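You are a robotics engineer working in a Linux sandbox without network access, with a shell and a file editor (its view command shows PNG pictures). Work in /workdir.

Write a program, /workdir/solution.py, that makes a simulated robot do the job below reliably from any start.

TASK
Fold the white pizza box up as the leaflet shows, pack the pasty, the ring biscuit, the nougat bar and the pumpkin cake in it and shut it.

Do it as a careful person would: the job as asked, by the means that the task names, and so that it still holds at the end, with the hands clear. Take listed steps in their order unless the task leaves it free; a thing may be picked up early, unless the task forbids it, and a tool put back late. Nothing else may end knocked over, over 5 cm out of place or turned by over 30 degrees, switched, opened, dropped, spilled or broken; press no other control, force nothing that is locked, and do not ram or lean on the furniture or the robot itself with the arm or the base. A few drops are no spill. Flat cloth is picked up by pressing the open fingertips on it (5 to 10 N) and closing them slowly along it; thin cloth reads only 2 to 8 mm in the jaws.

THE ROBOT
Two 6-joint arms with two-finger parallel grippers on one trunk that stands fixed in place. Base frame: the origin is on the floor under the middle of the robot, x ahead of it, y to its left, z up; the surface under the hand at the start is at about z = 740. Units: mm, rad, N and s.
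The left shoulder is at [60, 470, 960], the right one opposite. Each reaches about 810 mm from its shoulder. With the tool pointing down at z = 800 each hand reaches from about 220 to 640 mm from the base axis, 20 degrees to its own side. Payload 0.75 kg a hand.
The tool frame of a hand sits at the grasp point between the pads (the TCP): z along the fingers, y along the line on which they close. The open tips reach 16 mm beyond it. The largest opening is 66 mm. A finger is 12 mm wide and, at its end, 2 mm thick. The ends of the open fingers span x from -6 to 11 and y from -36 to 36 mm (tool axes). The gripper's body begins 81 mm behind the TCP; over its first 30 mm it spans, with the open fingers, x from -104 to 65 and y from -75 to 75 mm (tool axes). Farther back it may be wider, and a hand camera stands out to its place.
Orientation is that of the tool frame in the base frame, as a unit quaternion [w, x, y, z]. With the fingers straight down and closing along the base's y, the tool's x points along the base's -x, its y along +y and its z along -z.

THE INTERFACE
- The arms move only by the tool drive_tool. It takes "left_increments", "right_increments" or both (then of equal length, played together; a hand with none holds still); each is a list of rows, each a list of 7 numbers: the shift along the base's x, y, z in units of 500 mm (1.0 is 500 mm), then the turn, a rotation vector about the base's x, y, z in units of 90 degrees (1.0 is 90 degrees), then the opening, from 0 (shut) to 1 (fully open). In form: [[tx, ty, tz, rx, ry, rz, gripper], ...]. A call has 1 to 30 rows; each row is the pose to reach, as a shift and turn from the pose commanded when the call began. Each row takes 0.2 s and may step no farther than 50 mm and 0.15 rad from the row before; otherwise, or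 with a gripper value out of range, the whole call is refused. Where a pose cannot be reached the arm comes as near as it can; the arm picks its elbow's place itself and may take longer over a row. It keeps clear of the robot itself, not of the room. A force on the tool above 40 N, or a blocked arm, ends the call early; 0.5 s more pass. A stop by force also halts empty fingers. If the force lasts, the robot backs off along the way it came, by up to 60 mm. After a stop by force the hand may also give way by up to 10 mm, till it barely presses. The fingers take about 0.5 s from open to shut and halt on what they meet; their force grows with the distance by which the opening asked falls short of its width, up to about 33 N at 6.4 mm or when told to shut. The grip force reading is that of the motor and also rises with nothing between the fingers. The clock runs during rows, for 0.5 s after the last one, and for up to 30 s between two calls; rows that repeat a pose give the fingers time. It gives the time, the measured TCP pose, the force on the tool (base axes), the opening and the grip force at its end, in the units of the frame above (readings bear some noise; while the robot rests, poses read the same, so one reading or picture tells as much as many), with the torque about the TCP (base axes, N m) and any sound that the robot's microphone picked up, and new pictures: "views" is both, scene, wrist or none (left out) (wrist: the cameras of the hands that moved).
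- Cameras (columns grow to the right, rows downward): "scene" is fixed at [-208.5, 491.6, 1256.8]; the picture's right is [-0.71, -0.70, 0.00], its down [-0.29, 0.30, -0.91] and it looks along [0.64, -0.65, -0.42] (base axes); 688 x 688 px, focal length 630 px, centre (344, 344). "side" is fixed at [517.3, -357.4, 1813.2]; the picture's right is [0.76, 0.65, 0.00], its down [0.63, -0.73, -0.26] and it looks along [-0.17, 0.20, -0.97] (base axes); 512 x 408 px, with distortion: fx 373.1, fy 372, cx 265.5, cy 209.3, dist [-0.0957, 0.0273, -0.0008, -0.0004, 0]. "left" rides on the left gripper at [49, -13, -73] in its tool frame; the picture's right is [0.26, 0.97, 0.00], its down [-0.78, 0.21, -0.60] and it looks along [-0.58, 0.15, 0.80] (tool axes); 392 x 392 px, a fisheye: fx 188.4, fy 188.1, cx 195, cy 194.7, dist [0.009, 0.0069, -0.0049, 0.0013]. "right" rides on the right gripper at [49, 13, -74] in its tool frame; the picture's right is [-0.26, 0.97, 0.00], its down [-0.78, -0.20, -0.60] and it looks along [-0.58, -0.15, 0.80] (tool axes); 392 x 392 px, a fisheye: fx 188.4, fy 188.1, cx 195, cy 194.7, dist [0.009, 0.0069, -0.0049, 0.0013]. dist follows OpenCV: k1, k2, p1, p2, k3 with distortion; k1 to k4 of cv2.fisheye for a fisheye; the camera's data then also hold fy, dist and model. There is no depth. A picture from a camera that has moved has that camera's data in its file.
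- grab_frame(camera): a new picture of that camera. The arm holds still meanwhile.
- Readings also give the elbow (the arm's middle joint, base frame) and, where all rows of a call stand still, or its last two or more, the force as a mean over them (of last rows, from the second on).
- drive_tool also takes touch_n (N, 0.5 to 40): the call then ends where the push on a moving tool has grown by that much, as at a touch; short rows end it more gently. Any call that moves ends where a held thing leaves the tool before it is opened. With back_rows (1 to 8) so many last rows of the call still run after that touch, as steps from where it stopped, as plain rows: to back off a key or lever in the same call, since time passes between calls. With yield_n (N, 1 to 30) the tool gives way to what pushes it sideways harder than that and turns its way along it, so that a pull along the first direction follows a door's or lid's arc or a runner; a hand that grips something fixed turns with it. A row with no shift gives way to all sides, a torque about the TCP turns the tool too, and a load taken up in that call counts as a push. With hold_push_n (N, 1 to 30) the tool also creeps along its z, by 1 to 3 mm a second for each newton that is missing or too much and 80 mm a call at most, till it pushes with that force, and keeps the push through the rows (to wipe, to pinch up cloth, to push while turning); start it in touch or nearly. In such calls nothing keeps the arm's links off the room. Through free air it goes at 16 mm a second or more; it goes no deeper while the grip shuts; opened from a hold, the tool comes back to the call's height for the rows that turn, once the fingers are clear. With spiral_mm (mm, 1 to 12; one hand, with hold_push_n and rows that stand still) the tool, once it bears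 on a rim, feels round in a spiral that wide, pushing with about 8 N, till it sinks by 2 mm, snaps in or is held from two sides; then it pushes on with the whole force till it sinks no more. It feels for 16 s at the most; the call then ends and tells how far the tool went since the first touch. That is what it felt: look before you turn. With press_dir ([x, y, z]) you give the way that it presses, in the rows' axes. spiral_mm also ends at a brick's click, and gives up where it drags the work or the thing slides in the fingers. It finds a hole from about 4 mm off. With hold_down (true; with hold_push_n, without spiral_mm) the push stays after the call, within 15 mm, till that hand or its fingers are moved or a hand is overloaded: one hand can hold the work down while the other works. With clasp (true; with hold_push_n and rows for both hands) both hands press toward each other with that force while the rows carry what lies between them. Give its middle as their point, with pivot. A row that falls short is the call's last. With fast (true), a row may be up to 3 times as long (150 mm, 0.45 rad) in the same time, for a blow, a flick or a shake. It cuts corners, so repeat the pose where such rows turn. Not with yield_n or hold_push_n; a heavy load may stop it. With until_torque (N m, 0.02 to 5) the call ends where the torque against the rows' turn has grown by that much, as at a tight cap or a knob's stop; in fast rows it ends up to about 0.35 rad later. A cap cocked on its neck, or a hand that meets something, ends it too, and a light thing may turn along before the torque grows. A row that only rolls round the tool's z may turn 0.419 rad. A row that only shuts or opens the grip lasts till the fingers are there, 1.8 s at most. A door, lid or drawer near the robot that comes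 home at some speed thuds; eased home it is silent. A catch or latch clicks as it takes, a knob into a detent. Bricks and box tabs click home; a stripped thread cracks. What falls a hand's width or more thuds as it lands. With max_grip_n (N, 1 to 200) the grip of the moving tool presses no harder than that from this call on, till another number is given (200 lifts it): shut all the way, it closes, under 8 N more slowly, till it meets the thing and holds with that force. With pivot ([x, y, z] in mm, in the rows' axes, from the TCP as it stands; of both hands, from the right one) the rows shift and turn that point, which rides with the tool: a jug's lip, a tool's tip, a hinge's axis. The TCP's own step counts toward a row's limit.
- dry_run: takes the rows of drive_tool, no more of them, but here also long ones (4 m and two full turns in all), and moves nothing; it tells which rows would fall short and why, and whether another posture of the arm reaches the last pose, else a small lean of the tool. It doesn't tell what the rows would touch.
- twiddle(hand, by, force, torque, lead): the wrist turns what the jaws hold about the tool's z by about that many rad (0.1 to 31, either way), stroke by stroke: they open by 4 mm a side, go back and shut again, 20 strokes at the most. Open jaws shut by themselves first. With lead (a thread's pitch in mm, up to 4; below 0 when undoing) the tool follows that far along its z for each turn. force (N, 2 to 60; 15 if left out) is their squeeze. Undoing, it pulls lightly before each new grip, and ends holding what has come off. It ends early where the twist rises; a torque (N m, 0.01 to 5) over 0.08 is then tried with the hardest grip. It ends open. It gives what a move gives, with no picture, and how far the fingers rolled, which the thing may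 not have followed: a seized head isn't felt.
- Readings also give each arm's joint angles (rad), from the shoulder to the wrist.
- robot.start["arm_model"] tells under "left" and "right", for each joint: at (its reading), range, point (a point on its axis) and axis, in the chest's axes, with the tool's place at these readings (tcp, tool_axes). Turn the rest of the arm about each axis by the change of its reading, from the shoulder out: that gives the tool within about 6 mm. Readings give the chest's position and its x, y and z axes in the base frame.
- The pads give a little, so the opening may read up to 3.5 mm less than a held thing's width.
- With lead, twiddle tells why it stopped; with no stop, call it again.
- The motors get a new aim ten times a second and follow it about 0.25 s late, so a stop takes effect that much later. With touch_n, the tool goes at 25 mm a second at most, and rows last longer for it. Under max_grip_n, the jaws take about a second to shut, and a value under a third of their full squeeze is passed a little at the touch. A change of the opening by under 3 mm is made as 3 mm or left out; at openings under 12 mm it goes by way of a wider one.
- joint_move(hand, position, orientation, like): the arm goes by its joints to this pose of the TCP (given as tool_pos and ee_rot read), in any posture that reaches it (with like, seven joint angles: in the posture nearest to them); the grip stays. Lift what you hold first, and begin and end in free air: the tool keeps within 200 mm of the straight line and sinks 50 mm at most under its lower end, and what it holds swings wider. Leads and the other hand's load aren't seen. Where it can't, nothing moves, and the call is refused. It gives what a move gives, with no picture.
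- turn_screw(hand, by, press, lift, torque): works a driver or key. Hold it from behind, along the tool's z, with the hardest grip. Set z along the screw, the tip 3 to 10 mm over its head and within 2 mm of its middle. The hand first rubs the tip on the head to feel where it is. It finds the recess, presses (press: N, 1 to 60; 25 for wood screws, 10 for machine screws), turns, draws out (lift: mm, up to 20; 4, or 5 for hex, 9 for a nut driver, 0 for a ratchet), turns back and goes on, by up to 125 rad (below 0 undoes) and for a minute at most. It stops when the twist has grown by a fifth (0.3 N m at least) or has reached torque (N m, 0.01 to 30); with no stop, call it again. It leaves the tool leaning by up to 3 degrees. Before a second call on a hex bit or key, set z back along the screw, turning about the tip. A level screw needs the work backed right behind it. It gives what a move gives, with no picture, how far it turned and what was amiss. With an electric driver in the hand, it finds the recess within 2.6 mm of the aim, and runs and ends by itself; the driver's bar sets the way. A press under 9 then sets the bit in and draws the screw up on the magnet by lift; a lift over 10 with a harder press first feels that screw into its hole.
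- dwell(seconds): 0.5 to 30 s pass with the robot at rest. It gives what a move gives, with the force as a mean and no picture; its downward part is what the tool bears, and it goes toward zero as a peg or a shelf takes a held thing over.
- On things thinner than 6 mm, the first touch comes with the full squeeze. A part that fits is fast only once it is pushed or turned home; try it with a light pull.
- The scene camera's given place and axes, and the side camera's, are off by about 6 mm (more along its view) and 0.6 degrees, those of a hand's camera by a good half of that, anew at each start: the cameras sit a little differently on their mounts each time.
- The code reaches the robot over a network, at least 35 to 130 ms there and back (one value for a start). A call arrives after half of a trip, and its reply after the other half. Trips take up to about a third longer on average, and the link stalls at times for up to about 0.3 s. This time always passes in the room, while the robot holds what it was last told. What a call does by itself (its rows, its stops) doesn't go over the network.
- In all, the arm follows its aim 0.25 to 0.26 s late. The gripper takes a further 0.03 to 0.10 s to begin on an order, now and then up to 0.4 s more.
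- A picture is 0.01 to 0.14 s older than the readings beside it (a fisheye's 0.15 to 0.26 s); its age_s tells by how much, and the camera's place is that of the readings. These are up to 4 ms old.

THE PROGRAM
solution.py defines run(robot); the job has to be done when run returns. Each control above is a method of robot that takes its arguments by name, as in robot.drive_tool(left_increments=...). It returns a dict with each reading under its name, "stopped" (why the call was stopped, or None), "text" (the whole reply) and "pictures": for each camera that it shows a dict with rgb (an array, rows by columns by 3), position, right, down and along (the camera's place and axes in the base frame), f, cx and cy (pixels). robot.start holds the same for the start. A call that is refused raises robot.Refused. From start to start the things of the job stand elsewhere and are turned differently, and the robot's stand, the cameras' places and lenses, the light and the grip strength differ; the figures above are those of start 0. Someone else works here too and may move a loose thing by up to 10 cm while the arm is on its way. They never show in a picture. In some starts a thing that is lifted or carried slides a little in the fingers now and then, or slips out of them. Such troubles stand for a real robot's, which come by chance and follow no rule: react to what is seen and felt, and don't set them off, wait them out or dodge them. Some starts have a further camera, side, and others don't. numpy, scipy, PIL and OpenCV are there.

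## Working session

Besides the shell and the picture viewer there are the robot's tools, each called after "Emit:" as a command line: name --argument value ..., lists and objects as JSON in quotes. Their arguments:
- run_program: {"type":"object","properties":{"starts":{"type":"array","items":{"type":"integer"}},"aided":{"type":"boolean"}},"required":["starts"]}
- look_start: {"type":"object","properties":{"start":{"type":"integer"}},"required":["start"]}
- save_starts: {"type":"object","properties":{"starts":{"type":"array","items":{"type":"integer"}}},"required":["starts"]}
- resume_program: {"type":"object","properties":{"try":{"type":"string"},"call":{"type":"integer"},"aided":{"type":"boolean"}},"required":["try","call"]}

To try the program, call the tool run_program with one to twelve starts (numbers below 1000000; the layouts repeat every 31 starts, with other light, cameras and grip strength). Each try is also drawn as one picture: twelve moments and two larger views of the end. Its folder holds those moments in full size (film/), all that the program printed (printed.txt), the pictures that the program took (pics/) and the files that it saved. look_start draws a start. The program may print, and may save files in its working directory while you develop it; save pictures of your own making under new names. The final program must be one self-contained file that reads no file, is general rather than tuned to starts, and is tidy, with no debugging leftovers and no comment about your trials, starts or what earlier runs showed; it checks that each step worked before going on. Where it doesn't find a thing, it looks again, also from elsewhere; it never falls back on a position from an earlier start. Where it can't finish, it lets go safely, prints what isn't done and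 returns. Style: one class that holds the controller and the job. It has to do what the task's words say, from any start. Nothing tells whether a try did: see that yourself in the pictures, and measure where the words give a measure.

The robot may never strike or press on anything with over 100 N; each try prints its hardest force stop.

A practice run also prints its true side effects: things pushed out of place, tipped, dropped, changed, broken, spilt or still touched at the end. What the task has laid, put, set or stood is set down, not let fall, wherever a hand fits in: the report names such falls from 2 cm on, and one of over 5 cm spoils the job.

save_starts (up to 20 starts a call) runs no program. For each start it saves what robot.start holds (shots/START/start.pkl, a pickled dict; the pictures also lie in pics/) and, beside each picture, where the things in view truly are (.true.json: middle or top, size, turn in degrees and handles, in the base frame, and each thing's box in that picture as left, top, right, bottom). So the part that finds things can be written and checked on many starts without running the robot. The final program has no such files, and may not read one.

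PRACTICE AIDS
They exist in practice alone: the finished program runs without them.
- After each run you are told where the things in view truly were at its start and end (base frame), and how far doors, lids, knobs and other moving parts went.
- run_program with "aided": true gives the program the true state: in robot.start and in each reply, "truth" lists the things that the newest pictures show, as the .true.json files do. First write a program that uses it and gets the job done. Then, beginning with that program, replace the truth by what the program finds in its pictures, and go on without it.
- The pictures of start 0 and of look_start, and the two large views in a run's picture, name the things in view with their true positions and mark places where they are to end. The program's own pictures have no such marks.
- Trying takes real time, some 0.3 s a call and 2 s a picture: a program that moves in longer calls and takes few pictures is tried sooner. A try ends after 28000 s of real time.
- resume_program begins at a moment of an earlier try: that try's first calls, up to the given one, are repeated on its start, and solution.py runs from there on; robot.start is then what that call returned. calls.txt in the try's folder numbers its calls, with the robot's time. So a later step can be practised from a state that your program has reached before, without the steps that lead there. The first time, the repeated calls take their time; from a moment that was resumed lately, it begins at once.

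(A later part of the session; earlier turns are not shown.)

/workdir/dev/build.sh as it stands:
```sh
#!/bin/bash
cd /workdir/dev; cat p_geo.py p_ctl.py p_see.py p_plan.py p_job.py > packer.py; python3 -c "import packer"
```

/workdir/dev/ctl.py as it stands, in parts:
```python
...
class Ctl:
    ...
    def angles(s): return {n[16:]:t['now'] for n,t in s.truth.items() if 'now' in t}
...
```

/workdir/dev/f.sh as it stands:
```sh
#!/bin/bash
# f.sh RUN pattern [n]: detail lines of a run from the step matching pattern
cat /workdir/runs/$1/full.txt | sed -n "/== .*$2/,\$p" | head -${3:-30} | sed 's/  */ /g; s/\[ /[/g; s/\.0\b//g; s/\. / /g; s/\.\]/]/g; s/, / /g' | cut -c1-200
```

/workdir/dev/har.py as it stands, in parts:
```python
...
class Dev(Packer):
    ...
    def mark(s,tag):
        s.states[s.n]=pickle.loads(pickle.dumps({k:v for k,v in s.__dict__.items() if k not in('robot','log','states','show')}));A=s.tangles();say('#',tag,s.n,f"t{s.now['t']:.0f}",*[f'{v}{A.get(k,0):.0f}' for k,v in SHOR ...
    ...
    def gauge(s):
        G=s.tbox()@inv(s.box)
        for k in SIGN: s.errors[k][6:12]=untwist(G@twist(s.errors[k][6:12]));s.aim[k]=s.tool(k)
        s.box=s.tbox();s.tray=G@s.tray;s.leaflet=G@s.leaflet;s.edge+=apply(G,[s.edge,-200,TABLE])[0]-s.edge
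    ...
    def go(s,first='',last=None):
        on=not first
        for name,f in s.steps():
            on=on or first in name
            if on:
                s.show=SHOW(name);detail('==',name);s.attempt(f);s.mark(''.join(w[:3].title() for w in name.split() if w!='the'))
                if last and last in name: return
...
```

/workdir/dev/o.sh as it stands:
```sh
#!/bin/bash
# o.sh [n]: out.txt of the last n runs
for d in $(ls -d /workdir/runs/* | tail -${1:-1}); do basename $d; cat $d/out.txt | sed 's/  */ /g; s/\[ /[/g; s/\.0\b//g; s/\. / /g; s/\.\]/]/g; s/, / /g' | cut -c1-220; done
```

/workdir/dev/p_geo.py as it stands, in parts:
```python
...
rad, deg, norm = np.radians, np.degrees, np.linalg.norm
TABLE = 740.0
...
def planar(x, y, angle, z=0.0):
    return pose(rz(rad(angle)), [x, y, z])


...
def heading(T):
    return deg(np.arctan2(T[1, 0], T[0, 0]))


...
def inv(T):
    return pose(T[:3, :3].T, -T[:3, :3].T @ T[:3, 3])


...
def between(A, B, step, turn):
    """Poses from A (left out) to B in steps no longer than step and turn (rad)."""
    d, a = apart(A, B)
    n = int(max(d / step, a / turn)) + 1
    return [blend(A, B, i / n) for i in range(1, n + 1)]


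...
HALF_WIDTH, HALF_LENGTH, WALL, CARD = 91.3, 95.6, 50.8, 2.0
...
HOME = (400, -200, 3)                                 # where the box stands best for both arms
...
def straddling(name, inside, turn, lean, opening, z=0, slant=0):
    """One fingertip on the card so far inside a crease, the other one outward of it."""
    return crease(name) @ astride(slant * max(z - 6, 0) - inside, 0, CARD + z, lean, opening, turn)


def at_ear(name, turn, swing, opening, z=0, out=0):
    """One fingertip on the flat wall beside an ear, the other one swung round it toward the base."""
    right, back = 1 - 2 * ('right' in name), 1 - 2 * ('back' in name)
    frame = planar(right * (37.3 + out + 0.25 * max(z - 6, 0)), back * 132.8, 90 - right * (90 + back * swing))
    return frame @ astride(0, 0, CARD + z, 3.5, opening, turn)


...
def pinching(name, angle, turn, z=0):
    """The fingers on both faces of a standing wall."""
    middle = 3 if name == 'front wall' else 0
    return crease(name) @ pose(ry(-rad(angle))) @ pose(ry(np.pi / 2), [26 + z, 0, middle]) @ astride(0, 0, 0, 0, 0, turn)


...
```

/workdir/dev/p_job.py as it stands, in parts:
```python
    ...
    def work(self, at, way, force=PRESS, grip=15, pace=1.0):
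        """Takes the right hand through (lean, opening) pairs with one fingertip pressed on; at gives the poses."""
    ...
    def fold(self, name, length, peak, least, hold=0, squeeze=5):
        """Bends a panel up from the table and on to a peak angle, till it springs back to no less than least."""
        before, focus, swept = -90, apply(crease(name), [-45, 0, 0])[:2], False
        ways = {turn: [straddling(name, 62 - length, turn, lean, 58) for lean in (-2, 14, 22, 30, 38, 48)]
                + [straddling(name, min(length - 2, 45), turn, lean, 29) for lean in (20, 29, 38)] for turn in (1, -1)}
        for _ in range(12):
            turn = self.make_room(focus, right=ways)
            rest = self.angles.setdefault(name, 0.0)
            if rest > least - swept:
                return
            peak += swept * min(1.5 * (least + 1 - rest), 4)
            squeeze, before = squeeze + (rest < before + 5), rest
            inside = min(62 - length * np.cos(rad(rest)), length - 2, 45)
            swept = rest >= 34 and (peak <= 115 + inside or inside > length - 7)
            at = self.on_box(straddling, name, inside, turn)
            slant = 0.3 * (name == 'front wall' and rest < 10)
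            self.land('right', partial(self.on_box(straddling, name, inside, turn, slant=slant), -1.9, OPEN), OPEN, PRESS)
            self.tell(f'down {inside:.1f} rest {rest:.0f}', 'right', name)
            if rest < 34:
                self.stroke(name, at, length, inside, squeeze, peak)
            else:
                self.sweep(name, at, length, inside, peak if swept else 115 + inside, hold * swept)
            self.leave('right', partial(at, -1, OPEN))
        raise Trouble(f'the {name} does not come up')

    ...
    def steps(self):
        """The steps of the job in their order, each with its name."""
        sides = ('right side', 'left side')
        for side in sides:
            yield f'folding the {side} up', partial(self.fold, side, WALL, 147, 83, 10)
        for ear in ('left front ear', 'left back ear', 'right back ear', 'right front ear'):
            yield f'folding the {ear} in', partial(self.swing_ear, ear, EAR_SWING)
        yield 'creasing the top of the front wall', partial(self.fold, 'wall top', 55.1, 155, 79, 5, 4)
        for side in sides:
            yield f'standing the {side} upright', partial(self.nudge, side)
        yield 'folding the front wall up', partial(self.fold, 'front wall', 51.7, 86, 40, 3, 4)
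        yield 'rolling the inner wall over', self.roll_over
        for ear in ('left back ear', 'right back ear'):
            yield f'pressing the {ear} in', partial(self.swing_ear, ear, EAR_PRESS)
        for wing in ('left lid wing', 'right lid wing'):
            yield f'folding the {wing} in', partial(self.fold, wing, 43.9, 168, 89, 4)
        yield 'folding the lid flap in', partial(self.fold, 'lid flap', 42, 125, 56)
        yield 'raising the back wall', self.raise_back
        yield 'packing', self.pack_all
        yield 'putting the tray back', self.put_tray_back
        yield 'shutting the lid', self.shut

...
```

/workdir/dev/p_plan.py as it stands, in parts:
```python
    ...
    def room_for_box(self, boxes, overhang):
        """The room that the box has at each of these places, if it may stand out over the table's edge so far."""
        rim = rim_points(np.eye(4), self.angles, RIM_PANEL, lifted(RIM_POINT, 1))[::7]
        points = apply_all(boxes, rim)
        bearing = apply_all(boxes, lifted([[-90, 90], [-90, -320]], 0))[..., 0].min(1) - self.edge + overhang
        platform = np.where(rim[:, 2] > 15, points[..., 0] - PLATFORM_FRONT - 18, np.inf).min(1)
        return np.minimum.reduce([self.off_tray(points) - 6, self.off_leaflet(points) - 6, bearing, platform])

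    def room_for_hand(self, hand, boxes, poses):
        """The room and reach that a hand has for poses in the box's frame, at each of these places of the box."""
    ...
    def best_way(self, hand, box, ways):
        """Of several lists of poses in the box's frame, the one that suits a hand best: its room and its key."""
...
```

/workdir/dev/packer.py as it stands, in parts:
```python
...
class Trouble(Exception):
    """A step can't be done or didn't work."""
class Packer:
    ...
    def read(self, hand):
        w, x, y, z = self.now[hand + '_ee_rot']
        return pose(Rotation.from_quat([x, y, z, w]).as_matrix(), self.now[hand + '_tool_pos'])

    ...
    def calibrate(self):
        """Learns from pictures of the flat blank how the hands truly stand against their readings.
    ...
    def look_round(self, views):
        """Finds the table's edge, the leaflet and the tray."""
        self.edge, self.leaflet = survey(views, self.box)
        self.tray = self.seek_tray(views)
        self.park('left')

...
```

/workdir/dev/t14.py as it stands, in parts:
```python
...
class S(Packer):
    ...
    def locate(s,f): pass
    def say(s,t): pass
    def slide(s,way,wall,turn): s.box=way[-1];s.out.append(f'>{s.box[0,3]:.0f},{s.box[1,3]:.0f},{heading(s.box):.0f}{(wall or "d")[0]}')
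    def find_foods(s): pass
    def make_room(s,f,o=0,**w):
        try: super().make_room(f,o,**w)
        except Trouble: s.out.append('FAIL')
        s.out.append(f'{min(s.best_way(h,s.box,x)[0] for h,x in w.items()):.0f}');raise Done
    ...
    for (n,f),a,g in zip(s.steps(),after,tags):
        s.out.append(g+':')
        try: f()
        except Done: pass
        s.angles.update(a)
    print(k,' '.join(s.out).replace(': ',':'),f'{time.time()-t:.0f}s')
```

```bash
cd /workdir; python3 - <<'E'
p='dev/p_plan.py';s=open(p).read()
a=s.index("    def make_room(");b=s.index("    def slide(")
s=s[:a]+'''    def room_here(self, work, overhang=0):
        """The room for some work, given as each hand's ways of doing it, with the box where it is."""
        return min(self.room_for_box(self.box[None], overhang)[0] + 6,
                   *(self.best_way(hand, self.box, ways)[0] for hand, ways in work.items()))

    def better_place(self, work, overhang=0):
        """The room at a better place for some work, and the way and the grip that take the box there; or None."""
        walls = [name for name in ('front wall', 'left side', 'right side') if self.angles.get(name, 0) > 65]
        turns = range(-30, 31, 5) if walls else [heading(self.box)]
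        places = np.array(list(product(range(270, 531, 10), range(-340, 21, 12), turns)))
        boxes = np.array([planar(*place, TABLE) for place in places])
        room = np.minimum.reduce([self.room_for_box(boxes, overhang)] + [
            np.max([self.room_for_hand(hand, boxes, poses) for poses in ways.values()], 0) for hand, ways in work.items()])
        worth = np.minimum(room, 14) - 0.05 * norm((places - HOME) * [1, 1, 4], axis=1)
        present, tightest = self.room_here(work, overhang), min(self.room_for_box(self.box[None], overhang)[0], 0) - 5
        grips = {(name, turn): pinching(name, self.angles[name], turn) for name in walls for turn in (1, -1)}
        grips = grips or {(None, turn): straddling('front wall', 155, turn, 0, 60) for turn in (1, -1)}
        for i in np.argsort(-worth)[:300]:
            way = [self.box] + between(self.box, boxes[i], 14, 0.04)
            if (room[i] < present + 3 or self.room_for_box(np.array(way), overhang).min() < tightest
                    or any(self.best_way(hand, boxes[i], ways)[1] is None for hand, ways in work.items())):
                continue
            moves = [inv(self.box) @ box for box in way[::3] + way[-1:]]
            margin, grip = self.best_way('right', self.box, {key: [M @ T for M in moves] for key, T in grips.items()})
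            if margin > -5:
                return room[i], way, grip
        return None

    def make_room(self, focus, overhang=0, **work):
        """Finds the box and, if need be, slides it to where the hands can work. Returns the right hand's best way."""
        for count in range(4):
            self.locate(focus)
            room = self.room_here(work, overhang)
            better = self.better_place(work, overhang) if room < -3 * count else None
            if better:
                self.say(f'move {self.box[:2, 3].round()} {heading(self.box):.0f} {better[1][-1][:2, 3]} {heading(better[1][-1]):.0f} {better[2][0]}')
                self.slide(better[1], *better[2])
            elif room > -12:
                return self.best_way('right', self.box, work['right'])[1] if 'right' in work else None
        raise Trouble('there is no room to work at the box')

'''+s[b:]
open(p,'w').write(s)
p='dev/p_job.py';s=open(p).read()
s=s.replace('''        ways = {turn: [straddling(name, 62 - length, turn, lean, 58) for lean in (-2, 14, 22, 30, 38, 48)]
                + [straddling(name, min(length - 2, 45), turn, lean, 29) for lean in (20, 29, 38)] for turn in (1, -1)}
''','').replace("turn = self.make_room(focus, right=ways)\n            rest","turn = self.make_room(focus, right=folding(name, length))\n            rest")
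s=s.replace("        sides = ('right side', 'left side')\n","        sides = sorted(('left side', 'right side'), key=lambda side: -self.prospect({'right': folding(side, WALL)}))\n")
open(p,'w').write(s)
p='dev/p_plan.py';s=open(p).read()
s=s.replace('''    def make_room(''','''    def prospect(self, work):
        """How promising some work is: by the room that can be made for it, then by the room that there is."""
        room = self.room_here(work)
        return min(max(room, (self.better_place(work) or [room])[0]), 8) + (room > 0)

    def make_room(''')
open(p,'w').write(s)
p='dev/p_geo.py';s=open(p).read()
s=s.replace('''def at_ear(''','''def folding(name, length):
    """For each way round, poses that the hand goes through in folding a panel up."""
    return {turn: [straddling(name, 62 - length, turn, lean, 58) for lean in (-2, 14, 22, 30, 38, 48)]
            + [straddling(name, min(length - 2, 45), turn, lean, 29) for lean in (20, 29, 38)] for turn in (1, -1)}


def at_ear(''')
open(p,'w').write(s)
p='dev/t14.py';s=open(p).read()
s=s.replace("        s.angles.update(a)","        s.angles.update({n[12:-3]:85} if 'side up' in n and 'fold' in n else a)").replace("s.out.append(g+':')","s.out.append((n[12].upper()+'s' if g in('Ls','Rs') else g)+':')")
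open(p,'w').write(s)
E
dev/build.sh; python3 dev/t14.py | sed -E 's/ [A-Za-z]+:[0-9]+//g; s/Lw:.*//'
cat > solution.py <<'E'
import sys; sys.path.insert(0,'/workdir/dev')
from har import *
@main
def run(robot):
    c=Dev(robot); c.look_round(c.calibrate()); c.gauge(); c.mark('cal'); c.go()
E
```

```text
0 Rs:>400,-232,5l 20 nR:>380,-208,5r 15 roll:>380,-196,-5r 16 
11 Ls:>320,-208,19d 8 Rs:>400,-292,0l 22 roll:>400,-208,0r 16 
13 Ls:>410,-196,0r 36 
17 Ls:>340,-196,-6d 18 Rs:>380,-208,-0l 2 nR:>360,-196,-0l 21 roll:>380,-208,-5l 16 
20 
23 Lf:>400,-196,-0r 17 
24 Ls:>420,-100,-34d 34 Lf:>400,-196,5r 22 
27 Ls:>440,-196,-15d 37 Lf:>400,-196,5r 22 
29 Ls:>400,-196,0r 35 
3 Ls:>440,-280,-0r 15 roll:>400,-196,-0r 23 
30 Ls:>400,-244,-24d 24 roll:>400,-196,-5r 36 
7 Ls:>390,-256,-13d 37 roll:>400,-196,-0r 23 
```

Emit:
run_program --starts '[1,11,17,30,3]' --aided true

```text
start 1: the program ran to its end; ended at 1183 s after 503 calls; force stops 2, the hardest at 45 N; side effects: bake box is still touched; bake box inner is still touched; picture: runs/092_start1/film.png
truly, at the start (base frame, mm): white pizza box middle [369.0, -197.0, 741.0], turned 172.0 degrees; pasty middle [497.0, 80.0, 754.0], turned -160.0 degrees; white pizza box inside top [369.0, -199.0, 742.0], turned 172.0 degrees; ring biscuit middle [487.0, 157.0, 753.0], turned -164.0 degrees; nougat bar middle [452.0, 218.0, 753.0], turned -167.0 degrees; pumpkin cake middle [446.0, 276.0, 754.0], turned -162.0 degrees; white pizza box front wall middle [385.0, -77.0, 741.0], turned to -0.0 degrees (shut 90.0, open 0.0); white pizza box wall top middle [389.0, -49.0, 741.0], turned to -0.0 degrees (shut 90.0, open 0.0); white pizza box right front ear middle [270.0, -61.0, 741.0],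 turned to -0.0 degrees (shut 90.0, open 0.0); white pizza box inner wall middle [393.0, -22.0, 741.0], turned to 0.0 degrees (shut 90.0, open 0.0); baking sheet middle [470.0, 175.0, 744.0], turned -164.0 degrees; white pizza box right side middle [253.0, -181.0, 741.0], turned to 0.0 degrees (shut 90.0, open 0.0); white pizza box left front ear middle [501.0, -92.0, 741.0], turned to -0.0 degrees (shut 90.0, open 0.0); white pizza box left side middle [484.0, -213.0, 741.0], turned to 0.0 degrees (shut 90.0, open 0.0); white pizza box back wall middle [352.0, -317.0, 741.0], turned to -0.0 degrees (shut 90.0, open 0.0); white pizza box right back ear middle [237.0, -301.0, 741.0], turned to 0.0 degrees (shut 90.0, open 0.0)
truly, at the end (base frame, mm): white pizza box middle [534.0, -220.0, 885.0], turned -53.0 degrees; pasty middle [497.0, 80.0, 754.0], turned -160.0 degrees; white pizza box inside top [534.0, -220.0, 886.0], turned -53.0 degrees; ring biscuit middle [487.0, 157.0, 753.0], turned -164.0 degrees; nougat bar middle [452.0, 218.0, 753.0], turned -167.0 degrees; pumpkin cake middle [446.0, 276.0, 754.0], turned -162.0 degrees; white pizza box left front ear middle [426.0, -214.0, 836.0], turned to 85.0 degrees (shut 90.0, open 0.0); white pizza box inner wall middle [449.0, -280.0, 844.0], turned to 7.5 degrees (shut 90.0, open 0.0); white pizza box front wall middle [461.0, -267.0, 813.0], turned to 52.8 degrees (shut 90.0, open 0.0); white pizza box left side middle [464.0, -158.0, 910.0], turned to 84.4 degrees (shut 90.0, open 0.0); white pizza box wall top middle [441.0, -282.0, 818.0], turned to 95.8 degrees (shut 90.0, open 0.0); white pizza box right front ear middle [505.0, -316.0, 824.0], turned to 87.0 degrees (shut 90.0, open 0.0); white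 pizza box left back ear middle [531.0, -150.0, 980.0], turned to 87.2 degrees (shut 90.0, open 0.0); white pizza box right side middle [576.0, -306.0, 892.0], turned to 85.9 degrees (shut 90.0, open 0.0); white pizza box back wall middle [602.0, -179.0, 976.0], turned to -1.3 degrees (shut 90.0, open 0.0); white pizza box right back ear middle [612.0, -254.0, 969.0], turned to 82.4 degrees (shut 90.0, open 0.0)
truly, parts that move: white pizza box front wall turns from 90 (shut) to 0 (open) degrees: -0 at the start, -0.9 to 90.7 on the way, 52.8 at the end; white pizza box wall top turns from 90 (shut) to 0 (open) degrees: -0 at the start, -0 to 148.5 on the way, 95.8 at the end; white pizza box right front ear turns from 90 (shut) to 0 (open) degrees: -0 at the start, -18.2 to 152.1 on the way, 87 at the end; white pizza box inner wall turns from 90 (shut) to 0 (open) degrees: 0 at the start, -4.7 to 21.1 on the way, 7.5 at the end; white pizza box right side turns from 90 (shut) to 0 (open) degrees: 0 at the start, 0 to 143.9 on the way, 85.9 at the end; white pizza box left front ear turns from 90 (shut) to 0 (open) degrees: -0 at the start, -11.7 to 148.5 on the way, 85 at the end; white pizza box left side turns from 90 (shut) to 0 (open) degrees: 0 at the start, 0 to 141.5 on the way, 84.4 at the end; white pizza box back wall turns from 90 (shut) to 0 (open) degrees: -0 at the start, -3.6 to 6.7 on the way, -1.3 at the end

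start 11: the program ran to its end; ended at 1324 s after 581 calls; force stops 3, the hardest at 45 N; side effects: bake box is still touched; bake box inner is still touched; picture: runs/092_start11/film.png
truly, at the start (base frame, mm): white pizza box middle [346.0, -313.0, 741.0], turned -161.0 degrees; pasty middle [348.0, 168.0, 754.0], turned 47.0 degrees; white pizza box inside top [347.0, -314.0, 742.0], turned -161.0 degrees; ring biscuit middle [392.0, 104.0, 753.0], turned 43.0 degrees; nougat bar middle [451.0, 67.0, 753.0], turned 40.0 degrees; pumpkin cake middle [484.0, 17.0, 754.0], turned 45.0 degrees; white pizza box left front ear middle [416.0, -159.0, 741.0], turned to -0.0 degrees (shut 90.0, open 0.0); white pizza box front wall middle [307.0, -199.0, 741.0], turned to -0.0 degrees (shut 90.0, open 0.0); white pizza box wall top middle [297.0, -172.0, 741.0], turned to -0.0 degrees (shut 90.0, open 0.0); white pizza box inner wall middle [288.0, -146.0, 741.0], turned to 0.0 degrees (shut 90.0, open 0.0); white pizza box left side middle [456.0, -275.0, 741.0], turned to 0.0 degrees (shut 90.0, open 0.0); white pizza box right front ear middle [196.0, -236.0, 741.0], turned to -0.0 degrees (shut 90.0, open 0.0); white pizza box right side middle [236.0, -351.0, 741.0], turned to 0.0 degrees (shut 90.0, open 0.0); baking sheet middle [416.0, 96.0, 744.0], turned 43.0 degrees; white pizza box left back ear middle [496.0, -388.0, 741.0], turned to 0.0 degrees (shut 90.0, open 0.0); white pizza box back wall middle [386.0, -427.0, 741.0], turned to -0.0 degrees (shut 90.0, open 0.0)
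truly, at the end (base frame, mm): white pizza box middle [483.0, -89.0, 947.0], turned -32.0 degrees; pasty middle [346.0, 169.0, 754.0], turned 49.0 degrees; white pizza box inside top [482.0, -87.0, 948.0], turned -32.0 degrees; ring biscuit middle [391.0, 107.0, 753.0], turned 45.0 degrees; nougat bar middle [452.0, 71.0, 753.0], turned 42.0 degrees; pumpkin cake middle [486.0, 23.0, 754.0], turned 47.0 degrees; white pizza box left front ear middle [396.0, -149.0, 896.0], turned to 87.2 degrees (shut 90.0, open 0.0); white pizza box inner wall middle [393.0, -167.0, 963.0], turned to 46.6 degrees (shut 90.0, open 0.0); white pizza box front wall middle [419.0, -185.0, 949.0], turned to 42.9 degrees (shut 90.0, open 0.0); white pizza box left side middle [429.0, -58.0, 873.0], turned to 84.7 degrees (shut 90.0, open 0.0); white pizza box wall top middle [394.0, -193.0, 956.0], turned to 63.8 degrees (shut 90.0, open 0.0); white pizza box right front ear middle [443.0, -176.0, 1012.0], turned to 89.7 degrees (shut 90.0, open 0.0); white pizza box right side middle [495.0, -100.0, 1042.0], turned to 86.1 degrees (shut 90.0, open 0.0); white pizza box left back ear middle [478.0, 21.0, 904.0], turned to 85.5 degrees (shut 90.0, open 0.0); white pizza box back wall middle [537.0, 19.0, 953.0], turned to -3.8 degrees (shut 90.0, open 0.0); white pizza box right back ear middle [526.0, -7.0, 1023.0], turned to 81.8 degrees (shut 90.0, open 0.0)
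truly, parts that move: white pizza box left front ear turns from 90 (shut) to 0 (open) degrees: -0 at the start, -17.7 to 152.2 on the way, 87.2 at the end; white pizza box front wall turns from 90 (shut) to 0 (open) degrees: -0 at the start, -0.4 to 93.9 on the way, 42.9 at the end; white pizza box wall top turns from 90 (shut) to 0 (open) degrees: -0 at the start, -0 to 146 on the way, 63.8 at the end; white pizza box inner wall turns from 90 (shut) to 0 (open) degrees: 0 at the start, -1.3 to 83.4 on the way, 46.6 at the end; white pizza box left side turns from 90 (shut) to 0 (open) degrees: 0 at the start, 0 to 143.7 on the way, 84.7 at the end; white pizza box right front ear turns from 90 (shut) to 0 (open) degrees: -0 at the start, -14.3 to 154.7 on the way, 89.7 at the end; white pizza box right side turns from 90 (shut) to 0 (open) degrees: 0 at the start, 0 to 142.8 on the way, 86.1 at the end; white pizza box left back ear turns from 90 (shut) to 0 (open) degrees: 0 at the start, -17.7 to 155.7 on the way, 85.5 at the end

start 17: the program ran to its end; ended at 995 s after 418 calls; force stops 2, the hardest at 47 N; side effects: none; picture: runs/092_start17/film.png
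truly, at the start (base frame, mm): white pizza box middle [353.0, -249.0, 741.0], turned 173.0 degrees; pasty middle [558.0, 237.0, 754.0], turned -66.0 degrees; white pizza box inside top [353.0, -250.0, 742.0], turned 173.0 degrees; ring biscuit middle [482.0, 222.0, 753.0], turned -70.0 degrees; nougat bar middle [424.0, 182.0, 753.0], turned -73.0 degrees; pumpkin cake middle [366.0, 172.0, 754.0], turned -68.0 degrees; white pizza box right front ear middle [252.0, -114.0, 741.0], turned to -0.0 degrees (shut 90.0, open 0.0); baking sheet middle [465.0, 203.0, 744.0], turned -70.0 degrees; white pizza box wall top middle [371.0, -101.0, 741.0], turned to -0.0 degrees (shut 90.0, open 0.0); white pizza box front wall middle [368.0, -129.0, 741.0], turned to -0.0 degrees (shut 90.0, open 0.0); white pizza box inner wall middle [374.0, -73.0, 741.0], turned to 0.0 degrees (shut 90.0, open 0.0); white pizza box right side middle [237.0, -235.0, 741.0], turned to 0.0 degrees (shut 90.0, open 0.0); white pizza box left front ear middle [483.0, -142.0, 741.0], turned to -0.0 degrees (shut 90.0, open 0.0); white pizza box left side middle [469.0, -263.0, 741.0], turned to 0.0 degrees (shut 90.0, open 0.0); white pizza box right back ear middle [223.0, -355.0, 741.0], turned to 0.0 degrees (shut 90.0, open 0.0); box leaflet middle [616.0, -167.0, 873.0], turned -99.0 degrees
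truly, at the end (base frame, mm): white pizza box middle [396.0, -207.0, 741.0], turned 177.0 degrees; pasty middle [558.0, 237.0, 754.0], turned -66.0 degrees; white pizza box inside top [396.0, -209.0, 743.0], turned 177.0 degrees; ring biscuit middle [482.0, 222.0, 753.0], turned -70.0 degrees; nougat bar middle [424.0, 182.0, 753.0], turned -73.0 degrees; pumpkin cake middle [366.0, 172.0, 754.0], turned -68.0 degrees; white pizza box right side middle [298.0, -202.0, 766.0], turned to 73.6 degrees (shut 90.0, open 0.0); white pizza box left side middle [495.0, -212.0, 766.0], turned to 73.1 degrees (shut 90.0, open 0.0); white pizza box right back ear middle [319.0, -300.0, 773.0], turned to 82.5 degrees (shut 90.0, open 0.0); white pizza box left back ear middle [463.0, -305.0, 773.0], turned to 87.1 degrees (shut 90.0, open 0.0); white pizza box right front ear middle [331.0, -111.0, 774.0], turned to 88.8 degrees (shut 90.0, open 0.0); white pizza box left front ear middle [471.0, -116.0, 774.0], turned to 85.9 degrees (shut 90.0, open 0.0); white pizza box inner wall middle [404.0, -61.0, 772.0], turned to 1.5 degrees (shut 90.0, open 0.0); white pizza box back wall middle [390.0, -328.0, 741.0], turned to -0.1 degrees (shut 90.0, open 0.0); white pizza box front wall middle [402.0, -87.0, 741.0], turned to 0.0 degrees (shut 90.0, open 0.0); white pizza box wall top middle [404.0, -61.0, 744.0], turned to 87.0 degrees (shut 90.0, open 0.0)
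truly, parts that move: white pizza box right front ear turns from 90 (shut) to 0 (open) degrees: -0 at the start, -12.8 to 152.6 on the way, 88.8 at the end; white pizza box wall top turns from 90 (shut) to 0 (open) degrees: -0 at the start, -0 to 149.5 on the way, 87 at the end; white pizza box front wall turns from 90 (shut) to 0 (open) degrees: -0 at the start, -0.1 to 0.1 on the way, 0 at the end; white pizza box inner wall turns from 90 (shut) to 0 (open) degrees: 0 at the start, -1.2 to 14.6 on the way, 1.5 at the end; white pizza box right side turns from 90 (shut) to 0 (open) degrees: 0 at the start, 0 to 142 on the way, 73.6 at the end; white pizza box left front ear turns from 90 (shut) to 0 (open) degrees: -0 at the start, -11.1 to 148.2 on the way, 85.9 at the end; white pizza box left side turns from 90 (shut) to 0 (open) degrees: 0 at the start, 0 to 141.3 on the way, 73.1 at the end; white pizza box right back ear turns from 90 (shut) to 0 (open) degrees: 0 at the start, -12.7 to 142.7 on the way, 82.5 at the end

start 30: the program ran to its end; ended at 1364 s after 574 calls; force stops 3, the hardest at 47 N; side effects: bake box is still touched; bake box inner is still touched; picture: runs/092_start30/film.png
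truly, at the start (base frame, mm): white pizza box middle [329.0, -325.0, 741.0], turned 156.0 degrees; pasty middle [337.0, 61.0, 754.0], turned 99.0 degrees; white pizza box inside top [329.0, -326.0, 742.0], turned 156.0 degrees; ring biscuit middle [415.0, 55.0, 753.0], turned 95.0 degrees; nougat bar middle [481.0, 79.0, 753.0], turned 92.0 degrees; pumpkin cake middle [540.0, 74.0, 754.0], turned 97.0 degrees; box leaflet middle [654.0, -363.0, 873.0], turned -102.0 degrees; baking sheet middle [436.0, 69.0, 744.0], turned 95.0 degrees; white pizza box left side middle [436.0, -372.0, 741.0], turned to 0.0 degrees (shut 90.0, open 0.0); white pizza box left front ear middle [485.0, -260.0, 741.0], turned to -0.0 degrees (shut 90.0, open 0.0); white pizza box left back ear middle [387.0, -482.0, 741.0], turned to 0.0 degrees (shut 90.0, open 0.0); white pizza box front wall middle [378.0, -214.0, 741.0], turned to -0.0 degrees (shut 90.0, open 0.0); white pizza box back wall middle [280.0, -435.0, 741.0], turned to -0.0 degrees (shut 90.0, open 0.0); white pizza box inner wall middle [401.0, -163.0, 741.0], turned to -0.0 degrees (shut 90.0, open 0.0); white pizza box wall top middle [390.0, -188.0, 741.0], turned to -0.0 degrees (shut 90.0, open 0.0); white pizza box right front ear middle [272.0, -166.0, 741.0], turned to -0.0 degrees (shut 90.0, open 0.0)
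truly, at the end (base frame, mm): white pizza box middle [371.0, -221.0, 968.0], turned -86.0 degrees; pasty middle [337.0, 61.0, 754.0], turned 99.0 degrees; white pizza box inside top [370.0, -220.0, 970.0], turned -86.0 degrees; ring biscuit middle [415.0, 55.0, 753.0], turned 95.0 degrees; nougat bar middle [481.0, 79.0, 753.0], turned 92.0 degrees; pumpkin cake middle [540.0, 74.0, 754.0], turned 97.0 degrees; white pizza box left front ear middle [295.0, -186.0, 884.0], turned to 85.8 degrees (shut 90.0, open 0.0); white pizza box inner wall middle [270.0, -246.0, 914.0], turned to 6.1 degrees (shut 90.0, open 0.0); white pizza box front wall middle [297.0, -253.0, 888.0], turned to 51.6 degrees (shut 90.0, open 0.0); white pizza box wall top middle [272.0, -254.0, 888.0], turned to 89.0 degrees (shut 90.0, open 0.0); white pizza box left side middle [343.0, -130.0, 951.0], turned to 85.2 degrees (shut 90.0, open 0.0); white pizza box right front ear middle [304.0, -307.0, 925.0], turned to 86.5 degrees (shut 90.0, open 0.0); white pizza box right side middle [355.0, -306.0, 1010.0], turned to 86.4 degrees (shut 90.0, open 0.0); white pizza box left back ear middle [390.0, -127.0, 1036.0], turned to 88.4 degrees (shut 90.0, open 0.0); white pizza box back wall middle [433.0, -184.0, 1065.0], turned to -2.4 degrees (shut 90.0, open 0.0); white pizza box right back ear middle [400.0, -250.0, 1079.0], turned to 83.1 degrees (shut 90.0, open 0.0)
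truly, parts that move: white pizza box left side turns from 90 (shut) to 0 (open) degrees: 0 at the start, 0 to 143.3 on the way, 85.2 at the end; white pizza box left front ear turns from 90 (shut) to 0 (open) degrees: -0 at the start, -16.6 to 149.8 on the way, 85.8 at the end; white pizza box left back ear turns from 90 (shut) to 0 (open) degrees: 0 at the start, -16.5 to 152.6 on the way, 88.4 at the end; white pizza box front wall turns from 90 (shut) to 0 (open) degrees: -0 at the start, -0.1 to 90.6 on the way, 51.6 at the end; white pizza box back wall turns from 90 (shut) to 0 (open) degrees: -0 at the start, -3.7 to 13.2 on the way, -2.4 at the end; white pizza box inner wall turns from 90 (shut) to 0 (open) degrees: -0 at the start, -1.2 to 20.5 on the way, 6.1 at the end; white pizza box wall top turns from 90 (shut) to 0 (open) degrees: -0 at the start, -0 to 146.4 on the way, 89 at the end; white pizza box right front ear turns from 90 (shut) to 0 (open) degrees: -0 at the start, -18.8 to 151.4 on the way, 86.5 at the end

start 3: the program ran to its end; ended at 1866 s after 830 calls; force stops 1, the hardest at 40 N; side effects: bake sheet was pushed out of place; pasty was let fall 3 cm into its place; picture: runs/092_start3/film.png
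truly, at the start (base frame, mm): white pizza box middle [464.0, -303.0, 741.0], turned -160.0 degrees; pasty middle [627.0, 122.0, 754.0], turned -61.0 degrees; white pizza box inside top [465.0, -304.0, 742.0], turned -160.0 degrees; ring biscuit middle [553.0, 101.0, 753.0], turned -65.0 degrees; nougat bar middle [499.0, 56.0, 753.0], turned -68.0 degrees; pumpkin cake middle [442.0, 40.0, 754.0], turned -63.0 degrees; white pizza box right side middle [355.0, -343.0, 741.0], turned to 0.0 degrees (shut 90.0, open 0.0); white pizza box right front ear middle [313.0, -229.0, 741.0], turned to -0.0 degrees (shut 90.0, open 0.0); white pizza box front wall middle [422.0, -189.0, 741.0], turned to -0.0 degrees (shut 90.0, open 0.0); white pizza box wall top middle [413.0, -163.0, 741.0], turned to -0.0 degrees (shut 90.0, open 0.0); white pizza box right back ear middle [397.0, -456.0, 741.0], turned to 0.0 degrees (shut 90.0, open 0.0); white pizza box inner wall middle [403.0, -137.0, 741.0], turned to 0.0 degrees (shut 90.0, open 0.0); white pizza box back wall middle [506.0, -416.0, 741.0], turned to -0.0 degrees (shut 90.0, open 0.0); white pizza box left side middle [574.0, -262.0, 741.0], turned to 0.0 degrees (shut 90.0, open 0.0); white pizza box left front ear middle [531.0, -148.0, 741.0], turned to -0.0 degrees (shut 90.0, open 0.0); white pizza box left back ear middle [615.0, -375.0, 741.0], turned to 0.0 degrees (shut 90.0, open 0.0)
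truly, at the end (base frame, mm): white pizza box middle [411.0, -198.0, 741.0], turned 180.0 degrees; pasty middle [476.0, -130.0, 776.0], turned 103.0 degrees; white pizza box inside top [411.0, -199.0, 742.0], turned 180.0 degrees; ring biscuit middle [344.0, -25.0, 749.0], turned -97.0 degrees; nougat bar middle [369.0, -140.0, 777.0], turned 78.0 degrees; pumpkin cake middle [446.0, -163.0, 751.0], turned 93.0 degrees; white pizza box right lid wing middle [323.0, -416.0, 823.0], turned to 90.1 degrees (shut 90.0, open 0.0); white pizza box lid flap middle [410.0, -507.0, 863.0], turned to 56.0 degrees (shut 90.0, open 0.0); white pizza box lid middle [410.0, -421.0, 803.0], turned to -2.1 degrees (shut 90.0, open 0.0); white pizza box right back ear middle [347.0, -290.0, 767.0], turned to 91.2 degrees (shut 90.0, open 0.0); white pizza box left lid wing middle [496.0, -416.0, 823.0], turned to 94.7 degrees (shut 90.0, open 0.0); white pizza box back wall middle [411.0, -316.0, 753.0], turned to 27.2 degrees (shut 90.0, open 0.0); white pizza box right side middle [319.0, -198.0, 767.0], turned to 89.5 degrees (shut 90.0, open 0.0); white pizza box left back ear middle [475.0, -286.0, 767.0], turned to 99.9 degrees (shut 90.0, open 0.0); baking sheet middle [360.0, 193.0, 744.0], turned -69.0 degrees; white pizza box left side middle [503.0, -198.0, 767.0], turned to 89.1 degrees (shut 90.0, open 0.0)
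truly, parts that move: white pizza box right side turns from 90 (shut) to 0 (open) degrees: 0 at the start, 0 to 143.5 on the way, 89.5 at the end; white pizza box right front ear turns from 90 (shut) to 0 (open) degrees: -0 at the start, -17.1 to 153.3 on the way, 89.6 at the end; white pizza box front wall turns from 90 (shut) to 0 (open) degrees: -0 at the start, -0.1 to 96.1 on the way, 89.5 at the end; white pizza box wall top turns from 90 (shut) to 0 (open) degrees: -0 at the start, -0 to 147.7 on the way, 89.1 at the end; white pizza box right back ear turns from 90 (shut) to 0 (open) degrees: 0 at the start, -17.1 to 155.1 on the way, 91.2 at the end; white pizza box inner wall turns from 90 (shut) to 0 (open) degrees: 0 at the start, -1.2 to 105.1 on the way, 90.1 at the end; white pizza box back wall turns from 90 (shut) to 0 (open) degrees: -0 at the start, -3 to 87.6 on the way, 27.2 at the end; white pizza box left side turns from 90 (shut) to 0 (open) degrees: 0 at the start, 0 to 141.6 on the way, 89.1 at the end
```

```bash
cd /workdir; dev/o.sh 5 | grep -v -E "EarIn|Upr"
```

```text
092_start1
# cal 55 t134
STOP 111 row 21 (right hand): slip
# FolLefSidUp 120 t290 Ls84 Rs0 Lf-0 Rf0 Lb-0 Rb0
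move [358 -201] -8 [390 -208] -5 left side
STOP 153 row 16 (right hand): slip
STOP 188 row 21 (right hand): slip
# FolRigSidUp 197 t470 Ls84 Rs86 Lf-0 Rf-6 Lb-0 Rb-6
# CreTopOfFroWal 381 t907 F0 A87 B2
# FolFroWalUp 437 t1030 Ls84 Rs86 Lf86 Rf88 F42 A76 B1
STOP 457 row 2 (left hand): F at 45 N 
again 457 the left hand was held up
move [336 -263] 14 [380 -196] -5 left side
move [512 -248] 51 [380 -196] -5 right side
again 491 there is no room to work at the box
move [339 -236] 15 [380 -196] -5 left side
STOP 500 row 4 (right hand): F at 40 N 
again 500 the right hand was held up
TROUBLE 503 the right hand was held up ['attempt' 'roll_over' 'make_room' 'slide' 'line' 'follow' 'drive']
092_start11
# cal 55 t135
move [346 -313] 19 [330 -208] 19 None
STOP 113 row 22 (right hand): slip
STOP 125 row 21 (right hand): slip
# FolLefSidUp 134 t317 Ls86 Rs0 Lf-6 Rf0 Lb-6 Rb0
move [322 -229] 20 [400 -280] 0 left side
# FolRigSidUp 204 t492 Ls85 Rs85 Lf-6 Rf-1 Lb-6 Rb-1
STOP 267 row 9 (right hand): F at 44 N 
again 267 the right hand was held up
# CreTopOfFroWal 390 t916 F0 A86 B2
STOP 428 row 2 (right hand): F at 40 N 
again 428 the right hand was held up
# FolFroWalUp 459 t1069 Ls86 Rs85 Lf88 Rf90 F48 A76 B1
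move [383 -321] -3 [400 -208] -0 right side
again 520 the tabs of the inner wall did not click
STOP 545 row 1 (left hand): F at 45 N 
again 545 the left hand was held up
move [355 -246] 10 [400 -208] 0 front wall
move [324 -184] -29 [400 -208] -5 left side
again 579 there is no room to work at the box
TROUBLE 581 there is no room to work at the box ['attempt' 'roll_over' 'make_room']
092_start17
# cal 55 t138
move [353 -249] -7 [340 -196] -7 None
STOP 87 row 2 (right hand): F at 40 N 
again 87 the right hand was held up
# FolLefSidUp 130 t320 Ls84 Rs0 Lf0 Rf0 Lb0 Rb1
move [308 -211] -6 [390 -136] -20 left side
STOP 197 row 21 (right hand): slip
# FolRigSidUp 206 t506 Ls83 Rs84 Lf0 Rf-1 Lb0 Rb-1
move [395 -141] -20 [390 -208] -5 right side
STOP 262 row 7 (right hand): F at 47 N 
again 262 the right hand was held up
# CreTopOfFroWal 364 t897 F0 A87 B2
again 380 there is no room to work at the box
again 398 there is no room to work at the box
again 416 there is no room to work at the box
TROUBLE 418 there is no room to work at the box ['attempt' 'nudge' 'make_room']
092_start3
# cal 54 t129
STOP 104 row 21 (right hand): slip
# FolRigSidUp 113 t268 Ls0 Rs85 Lf0 Rf-6 Lb0 Rb-5
move [463 -303] 21 [430 -280] 0 right side
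STOP 145 row 16 (right hand): slip
# FolLefSidUp 174 t421 Ls84 Rs85 Lf0 Rf-5 Lb0 Rb-5
# CreTopOfFroWal 323 t773 F0 A86 B2
# FolFroWalUp 375 t894 Ls84 Rs86 Lf86 Rf89 F41 A78 B1
move [420 -288] -2 [410 -196] 0 right side
STOP 393 row 17 (right hand): F at 40 N 
again 393 the right hand was held up
STOP 421 row 3 (left hand): slip
STOP 432 row 3 (right hand): slip
TEXT 446 heard: click click
# RolInnWalOve 451 t1034 Ls89 Rs89 Lf90 Rf90 F90 A83 B96
move [401 -217] -1 [440 -280] 20 front wall
# FolLefLidWinIn 528 t1222 K-0 L0 Lw95 Rw0 P0
# FolRigLidWinIn 580 t1342 K-0 L0 Lw95 Rw94 P0
# FolLidFlaIn 607 t1405 K-0 L0 Lw95 Rw94 P61
move [437 -274] 20 [410 -196] 0 front wall
# RaiBacWal 647 t1490 K27 L-2 Lw95 Rw90 P56
tray [555.7 37.9 740 ] [-93.8 57.5] [441.5 141.1] [451 138 744] -69
again 695 there is no room to work at the box
tray [493.4 98.6 740 ] [-93.8 57.5] [347.7 198.6] [360 193 744] -69
move [411 -196] 0 [380 -52] 15 right side
STOP 790 row 27 (left hand): slip
# Pac 797 t1794 K27 L-2 Lw95 Rw90 P56
move [419 -134] 27 [410 -196] -0 front wall
again 814 the tray is out of reach
again 821 the tray is out of reach
again 828 the tray is out of reach
TROUBLE 830 the tray is out of reach ['attempt' 'put_tray_back' 'slide_tray']
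092_start30
# cal 55 t135
move [329 -325] -24 [390 -244] -24 None
move [375 -252] -24 [390 -256] -5 left side
STOP 136 row 21 (right hand): slip
# FolLefSidUp 145 t349 Ls85 Rs0 Lf-5 Rf0 Lb-5 Rb0
STOP 169 row 2 (right hand): F at 40 N 
again 169 the right hand was held up
move [432 -241] -8 [400 -256] -10 right side
# FolRigSidUp 241 t580 Ls84 Rs86 Lf-5 Rf-7 Lb-5 Rb-7
STOP 305 row 11 (right hand): F at 47 N 
again 305 the right hand was held up
# CreTopOfFroWal 422 t1014 F0 A84 B2
# FolFroWalUp 474 t1133 Ls85 Rs86 Lf87 Rf88 F41 A78 B1
move [382 -269] -9 [400 -196] -5 right side
STOP 504 row 2 (left hand): F at 44 N 
again 504 the left hand was held up
move [349 -233] 6 [400 -196] -5 left side
move [542 -244] 58 [400 -196] -5 right side
again 539 there is no room to work at the box
move [358 -233] 13 [400 -196] -5 left side
move [556 -228] 66 [400 -196] -5 right side
again 571 there is no room to work at the box
TROUBLE 574 there is no room to work at the box ['attempt' 'roll_over' 'make_room']
```

```bash
cd /workdir; for r in 092_start1 092_start30 092_start11 092_start3; do echo $r; dev/f.sh $r "rolling" 22 | sed -E 's/^(-?[0-9]+ [0-9]+) \[[^]]*\]/\1/; s/box.*//' | awk '/again/{n++} n<1 || FILENAME' | grep -v "^move" | head -$([ $r = 092_start3 ] && echo 22 || ([ $r = 092_start11 ] && echo 20 || echo 8)); done
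```

```text
092_start1
== rolling the inner wall over
down [-27.2 -44.9 3 ] [38.1 -44.6 1.8] g 65.3 0 F [8 6 15] Ls84 Rs86 Lf86 Rf88 F39 A76 B1 
held [-28 -45 3.5] [9.8 -45.1 41.2] g 53.4 0.1 F [0 -3 26] Ls85 Rs87 Lf102 Rf97 F91 A74 B1 
-48 64 [-46.8 47.8 67.1] [9.9 39.5 34.6] g 65.9 0.1 F [0 -1 2] Ls85 Rs87 Lf102 Rf97 F91 A74 B1 
-48 52 [-45 49.6 49.3] [11.9 41.3 17.1] g 65.9 0 F [1 -1 4] Ls90 Rs89 Lf101 Rf97 F91 A88 B7 
-48 46 [-42.6 50.4 36.4] [14.7 42.4 4.8] g 65.9 0 F [-2 4 6] Ls92 Rs91 Lf96 Rf95 F91 A98 B15 
-48 42 [-42.2 50.3 32.6] [15.3 42.6 1.2] g 65.9 0.1 F [-3 8 16] Ls92 Rs91 Lf95 Rf95 F91 A97 B20 
-48 38 [-43 50 32.1] [14.7 42.5 1.2] g 65.9 0 F [-10 24 26] Ls92 Rs92 Lf94 Rf94 F91 A98 B20 
092_start30
== rolling the inner wall over
down [-26.6 -45.8 3.6] [37.9 -45.8 2.6] g 64.5 0 F [10 9 14] Ls85 Rs86 Lf87 Rf88 F41 A78 B1 
held [-27.3 -45.7 4.2] [10.3 -46.1 41.7] g 53.1 0.2 F [4 2 22] Ls86 Rs87 Lf99 Rf96 F90 A74 B1 
-48 64 [-47.7 48.2 68.5] [9.1 39.5 36 ] g 66 0 F [1 -1 2] Ls86 Rs87 Lf99 Rf96 F90 A73 B1 
-48 52 [-44.4 50.6 49 ] [12.7 42.3 17 ] g 66 0 F [1 -2 3] Ls90 Rs90 Lf99 Rf96 F91 A92 B4 
-48 46 [-42.7 50.8 35.1] [14.8 42.9 3.8] g 66 0.1 F [-3 6 6] Ls92 Rs91 Lf95 Rf95 F91 A98 B18 
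-48 42 [-44.4 49.5 33.7] [13.3 41.5 2.6] g 66 0.1 F [-8 14 18] Ls92 Rs91 Lf95 Rf94 F91 A98 B18 
-48 38 [-44.7 48.9 33.4] [13 40.7 2.4] g 66 0.1 F [-7 16 25] Ls92 Rs91 Lf95 Rf94 F91 A99 B17 
092_start11
== rolling the inner wall over
down [-33.7 -43.8 1.5] [31.4 -43.4 -0.2] g 65.1 0.1 F [1 1 11] Ls86 Rs85 Lf88 Rf90 F48 A76 B1 
held [-34.4 -43.6 2.2] [5.6 -43.4 42.4] g 56.7 0.1 F [1 -2 24] Ls82 Rs82 Lf117 Rf117 F94 A72 B0 
-48 64 [-46.6 50.3 64.9] [10.8 41.7 33.2] g 66.1 0.1 F [-3 6 1] Ls82 Rs82 Lf118 Rf118 F94 A72 B0 
-48 52 [-50.2 48.2 62.3] [6.2 39 30.4] g 65.5 0 F [-8 15 12] Ls82 Rs82 Lf118 Rf118 F94 A65 B12 
-48 46 [-51 47.4 59.7] [5.4 38.5 26.4] g 66.1 0.1 F [-0 0 18] Ls82 Rs82 Lf118 Rf118 F94 A56 B26 
-48 42 [-50.6 47.5 58.4] [5.7 38.9 24.8] g 66.1 0.3 F [-1 0 21] Ls83 Rs83 Lf118 Rf118 F94 A53 B32 
-48 38 [-50 47.3 56.3] [6.1 39.1 22.4] g 66.1 0.5 F [3 -5 27] Ls83 Rs83 Lf118 Rf118 F94 A46 B41 
-47 33 [-49.7 47.3 55.9] [3.1 39.6 23.1] g 62.6 7.5 F [4 -6 28] Ls83 Rs83 Lf118 Rf118 F93 A45 B44 
-43 27 [-49 47.5 55 ] [0.6 40.3 23.7] g 59.1 15.5 F [6 -12 25] Ls83 Rs83 Lf118 Rf118 F93 A40 B50 
-37 22 [-41.4 49.4 55.8] [0.2 42.9 29.3] g 49.7 13.2 F [4 -11 14] Ls84 Rs84 Lf118 Rf118 F93 A43 B47 
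-30 18 [-36.1 49.9 55.9] [0.3 43.8 32.3] g 43.8 23.5 F [3 -6 15] Ls84 Rs84 Lf118 Rf118 F93 A45 B46 
-25 15 [-31.6 49.8 56 ] [0.4 44.5 35.2] g 38.5 15.3 F [4 -11 13] Ls84 Rs84 Lf118 Rf118 F93 A47 B43 
-23 14 [-30.4 49.7 55.9] [0.2 44.5 36.1] g 36.8 21.6 F [1 -7 14] Ls84 Rs84 Lf118 Rf118 F93 A47 B43 
upright [-36.9 -44.5 1.3] [10.7 -44.8 1.4] g 47.6 14.4 F [-2 -5 10] Ls89 Rs89 Lf90 Rf92 F74 A89 B14 
left away [-36.9 -44.1 1.5] [10.7 -44.6 1 ] g 47.6 14.3 F [1 -3 14] Ls88 Rs88 Lf88 Rf90 F74 A79 B25 
a 29 [-36 -43.7 1.6] [11.1 -44.1 1 ] g 47.2 15.5 F [-6 -5 4] Ls88 Rs88 Lf88 Rf89 F73 A76 B29 
a 23 [-36.5 -43.8 1.5] [10.7 -44.2 0.9] g 47.2 15.5 F [-4 -6 4] Ls88 Rs88 Lf88 Rf89 F73 A76 B29 
a 18 [-36.2 -43.9 1.6] [11 -44.3 1 ] g 47.2 15.5 F [-5 -5 4] Ls88 Rs88 Lf88 Rf89 F73 A76 B29 
a 14 [-36.1 -44 1.6] [11.1 -44.6 0.9] g 47.2 15.5 F [-5 -5 4] Ls88 Rs88 Lf88 Rf89 F73 A76 B29 
092_start3
== rolling the inner wall over
down [-26.5 -44.1 2.3] [38.2 -43.8 1.1] g 64.8 0.1 F [10 9 15] Ls84 Rs85 Lf85 Rf89 F40 A78 B1 
STOP 393 row 17 (right hand): F at 40 N 
again 393 the right hand was held up
down [-31.2 -45.6 2.2] [33.9 -45.1 1 ] g 65.1 0 F [8 6 15] Ls80 Rs80 Lf86 Rf89 F48 A74 B0 
held [-32.5 -45 2.9] [7.4 -45.2 42.4] g 56.2 0.1 F [4 0 22] Ls82 Rs82 Lf107 Rf107 F91 A69 B0 
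-48 64 [-47.7 49.3 68.4] [9.3 40.7 36.3] g 65.9 0.1 F [-0 -1 2] Ls82 Rs82 Lf108 Rf108 F92 A69 B0 
-48 52 [-47.7 49.3 58.9] [9 40.9 26.5] g 65.9 0.1 F [-0 3 9] Ls85 Rs85 Lf109 Rf109 F92 A69 B12 
-48 46 [-47.4 49.5 53.1] [9.3 41.2 20.7] g 65.9 0.2 F [-1 2 15] Ls85 Rs85 Lf108 Rf108 F92 A57 B34 
-48 42 [-47.1 49.3 50.8] [9.7 41 18.4] g 65.9 0 F [-4 8 20] Ls85 Rs85 Lf107 Rf107 F92 A53 B41 
-48 38 [-47.8 48.6 48.2] [8.9 40.5 15.6] g 65.9 0 F [-8 16 23] Ls86 Rs86 Lf106 Rf106 F91 A47 B51 
-47 33 [-47.7 48.3 45.7] [4.5 40.8 15.1] g 61 3 F [-7 12 25] Ls86 Rs86 Lf105 Rf105 F91 A43 B59 
-43 27 [-46.1 48.4 42.5] [0.3 41.4 15 ] g 54.4 8.5 F [0 -3 24] Ls86 Rs86 Lf103 Rf103 F91 A36 B72 
STOP 421 row 3 (left hand): slip
-37 22 [-32.8 49.1 22.5] [6.3 43.2 0.8] g 45.1 0.1 F [3 -5 5] Ls89 Rs89 Lf92 Rf93 F91 A89 B50 
-30 18 [-27.2 48.9 18.6] [4.8 44.2 0.6] g 37 0.1 F [3 -9 6] Ls89 Rs89 Lf92 Rf92 F90 A91 B58 
-25 15 [-24.4 48.7 16.5] [3.2 45.1 1 ] g 31.8 2.4 F [4 -10 4] Ls90 Rs90 Lf91 Rf92 F90 A98 B56 
-23 14 [-24.1 49 16.4] [2.1 45.6 1.5] g 30.3 3.3 F [3 -10 2] Ls90 Rs90 Lf91 Rf91 F90 A99 B55 
upright [-32.2 -45.7 2.7] [4.8 -45.2 2.8] g 37 0.1 F [-4 -1 16] Ls90 Rs90 Lf90 Rf90 F89 A98 B60 
left away [-31.8 -45.4 2.3] [5.6 -44.7 2.2] g 37.4 0 F [-3 -1 18] Ls90 Rs90 Lf90 Rf90 F89 A97 B53 
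STOP 432 row 3 (right hand): slip
```

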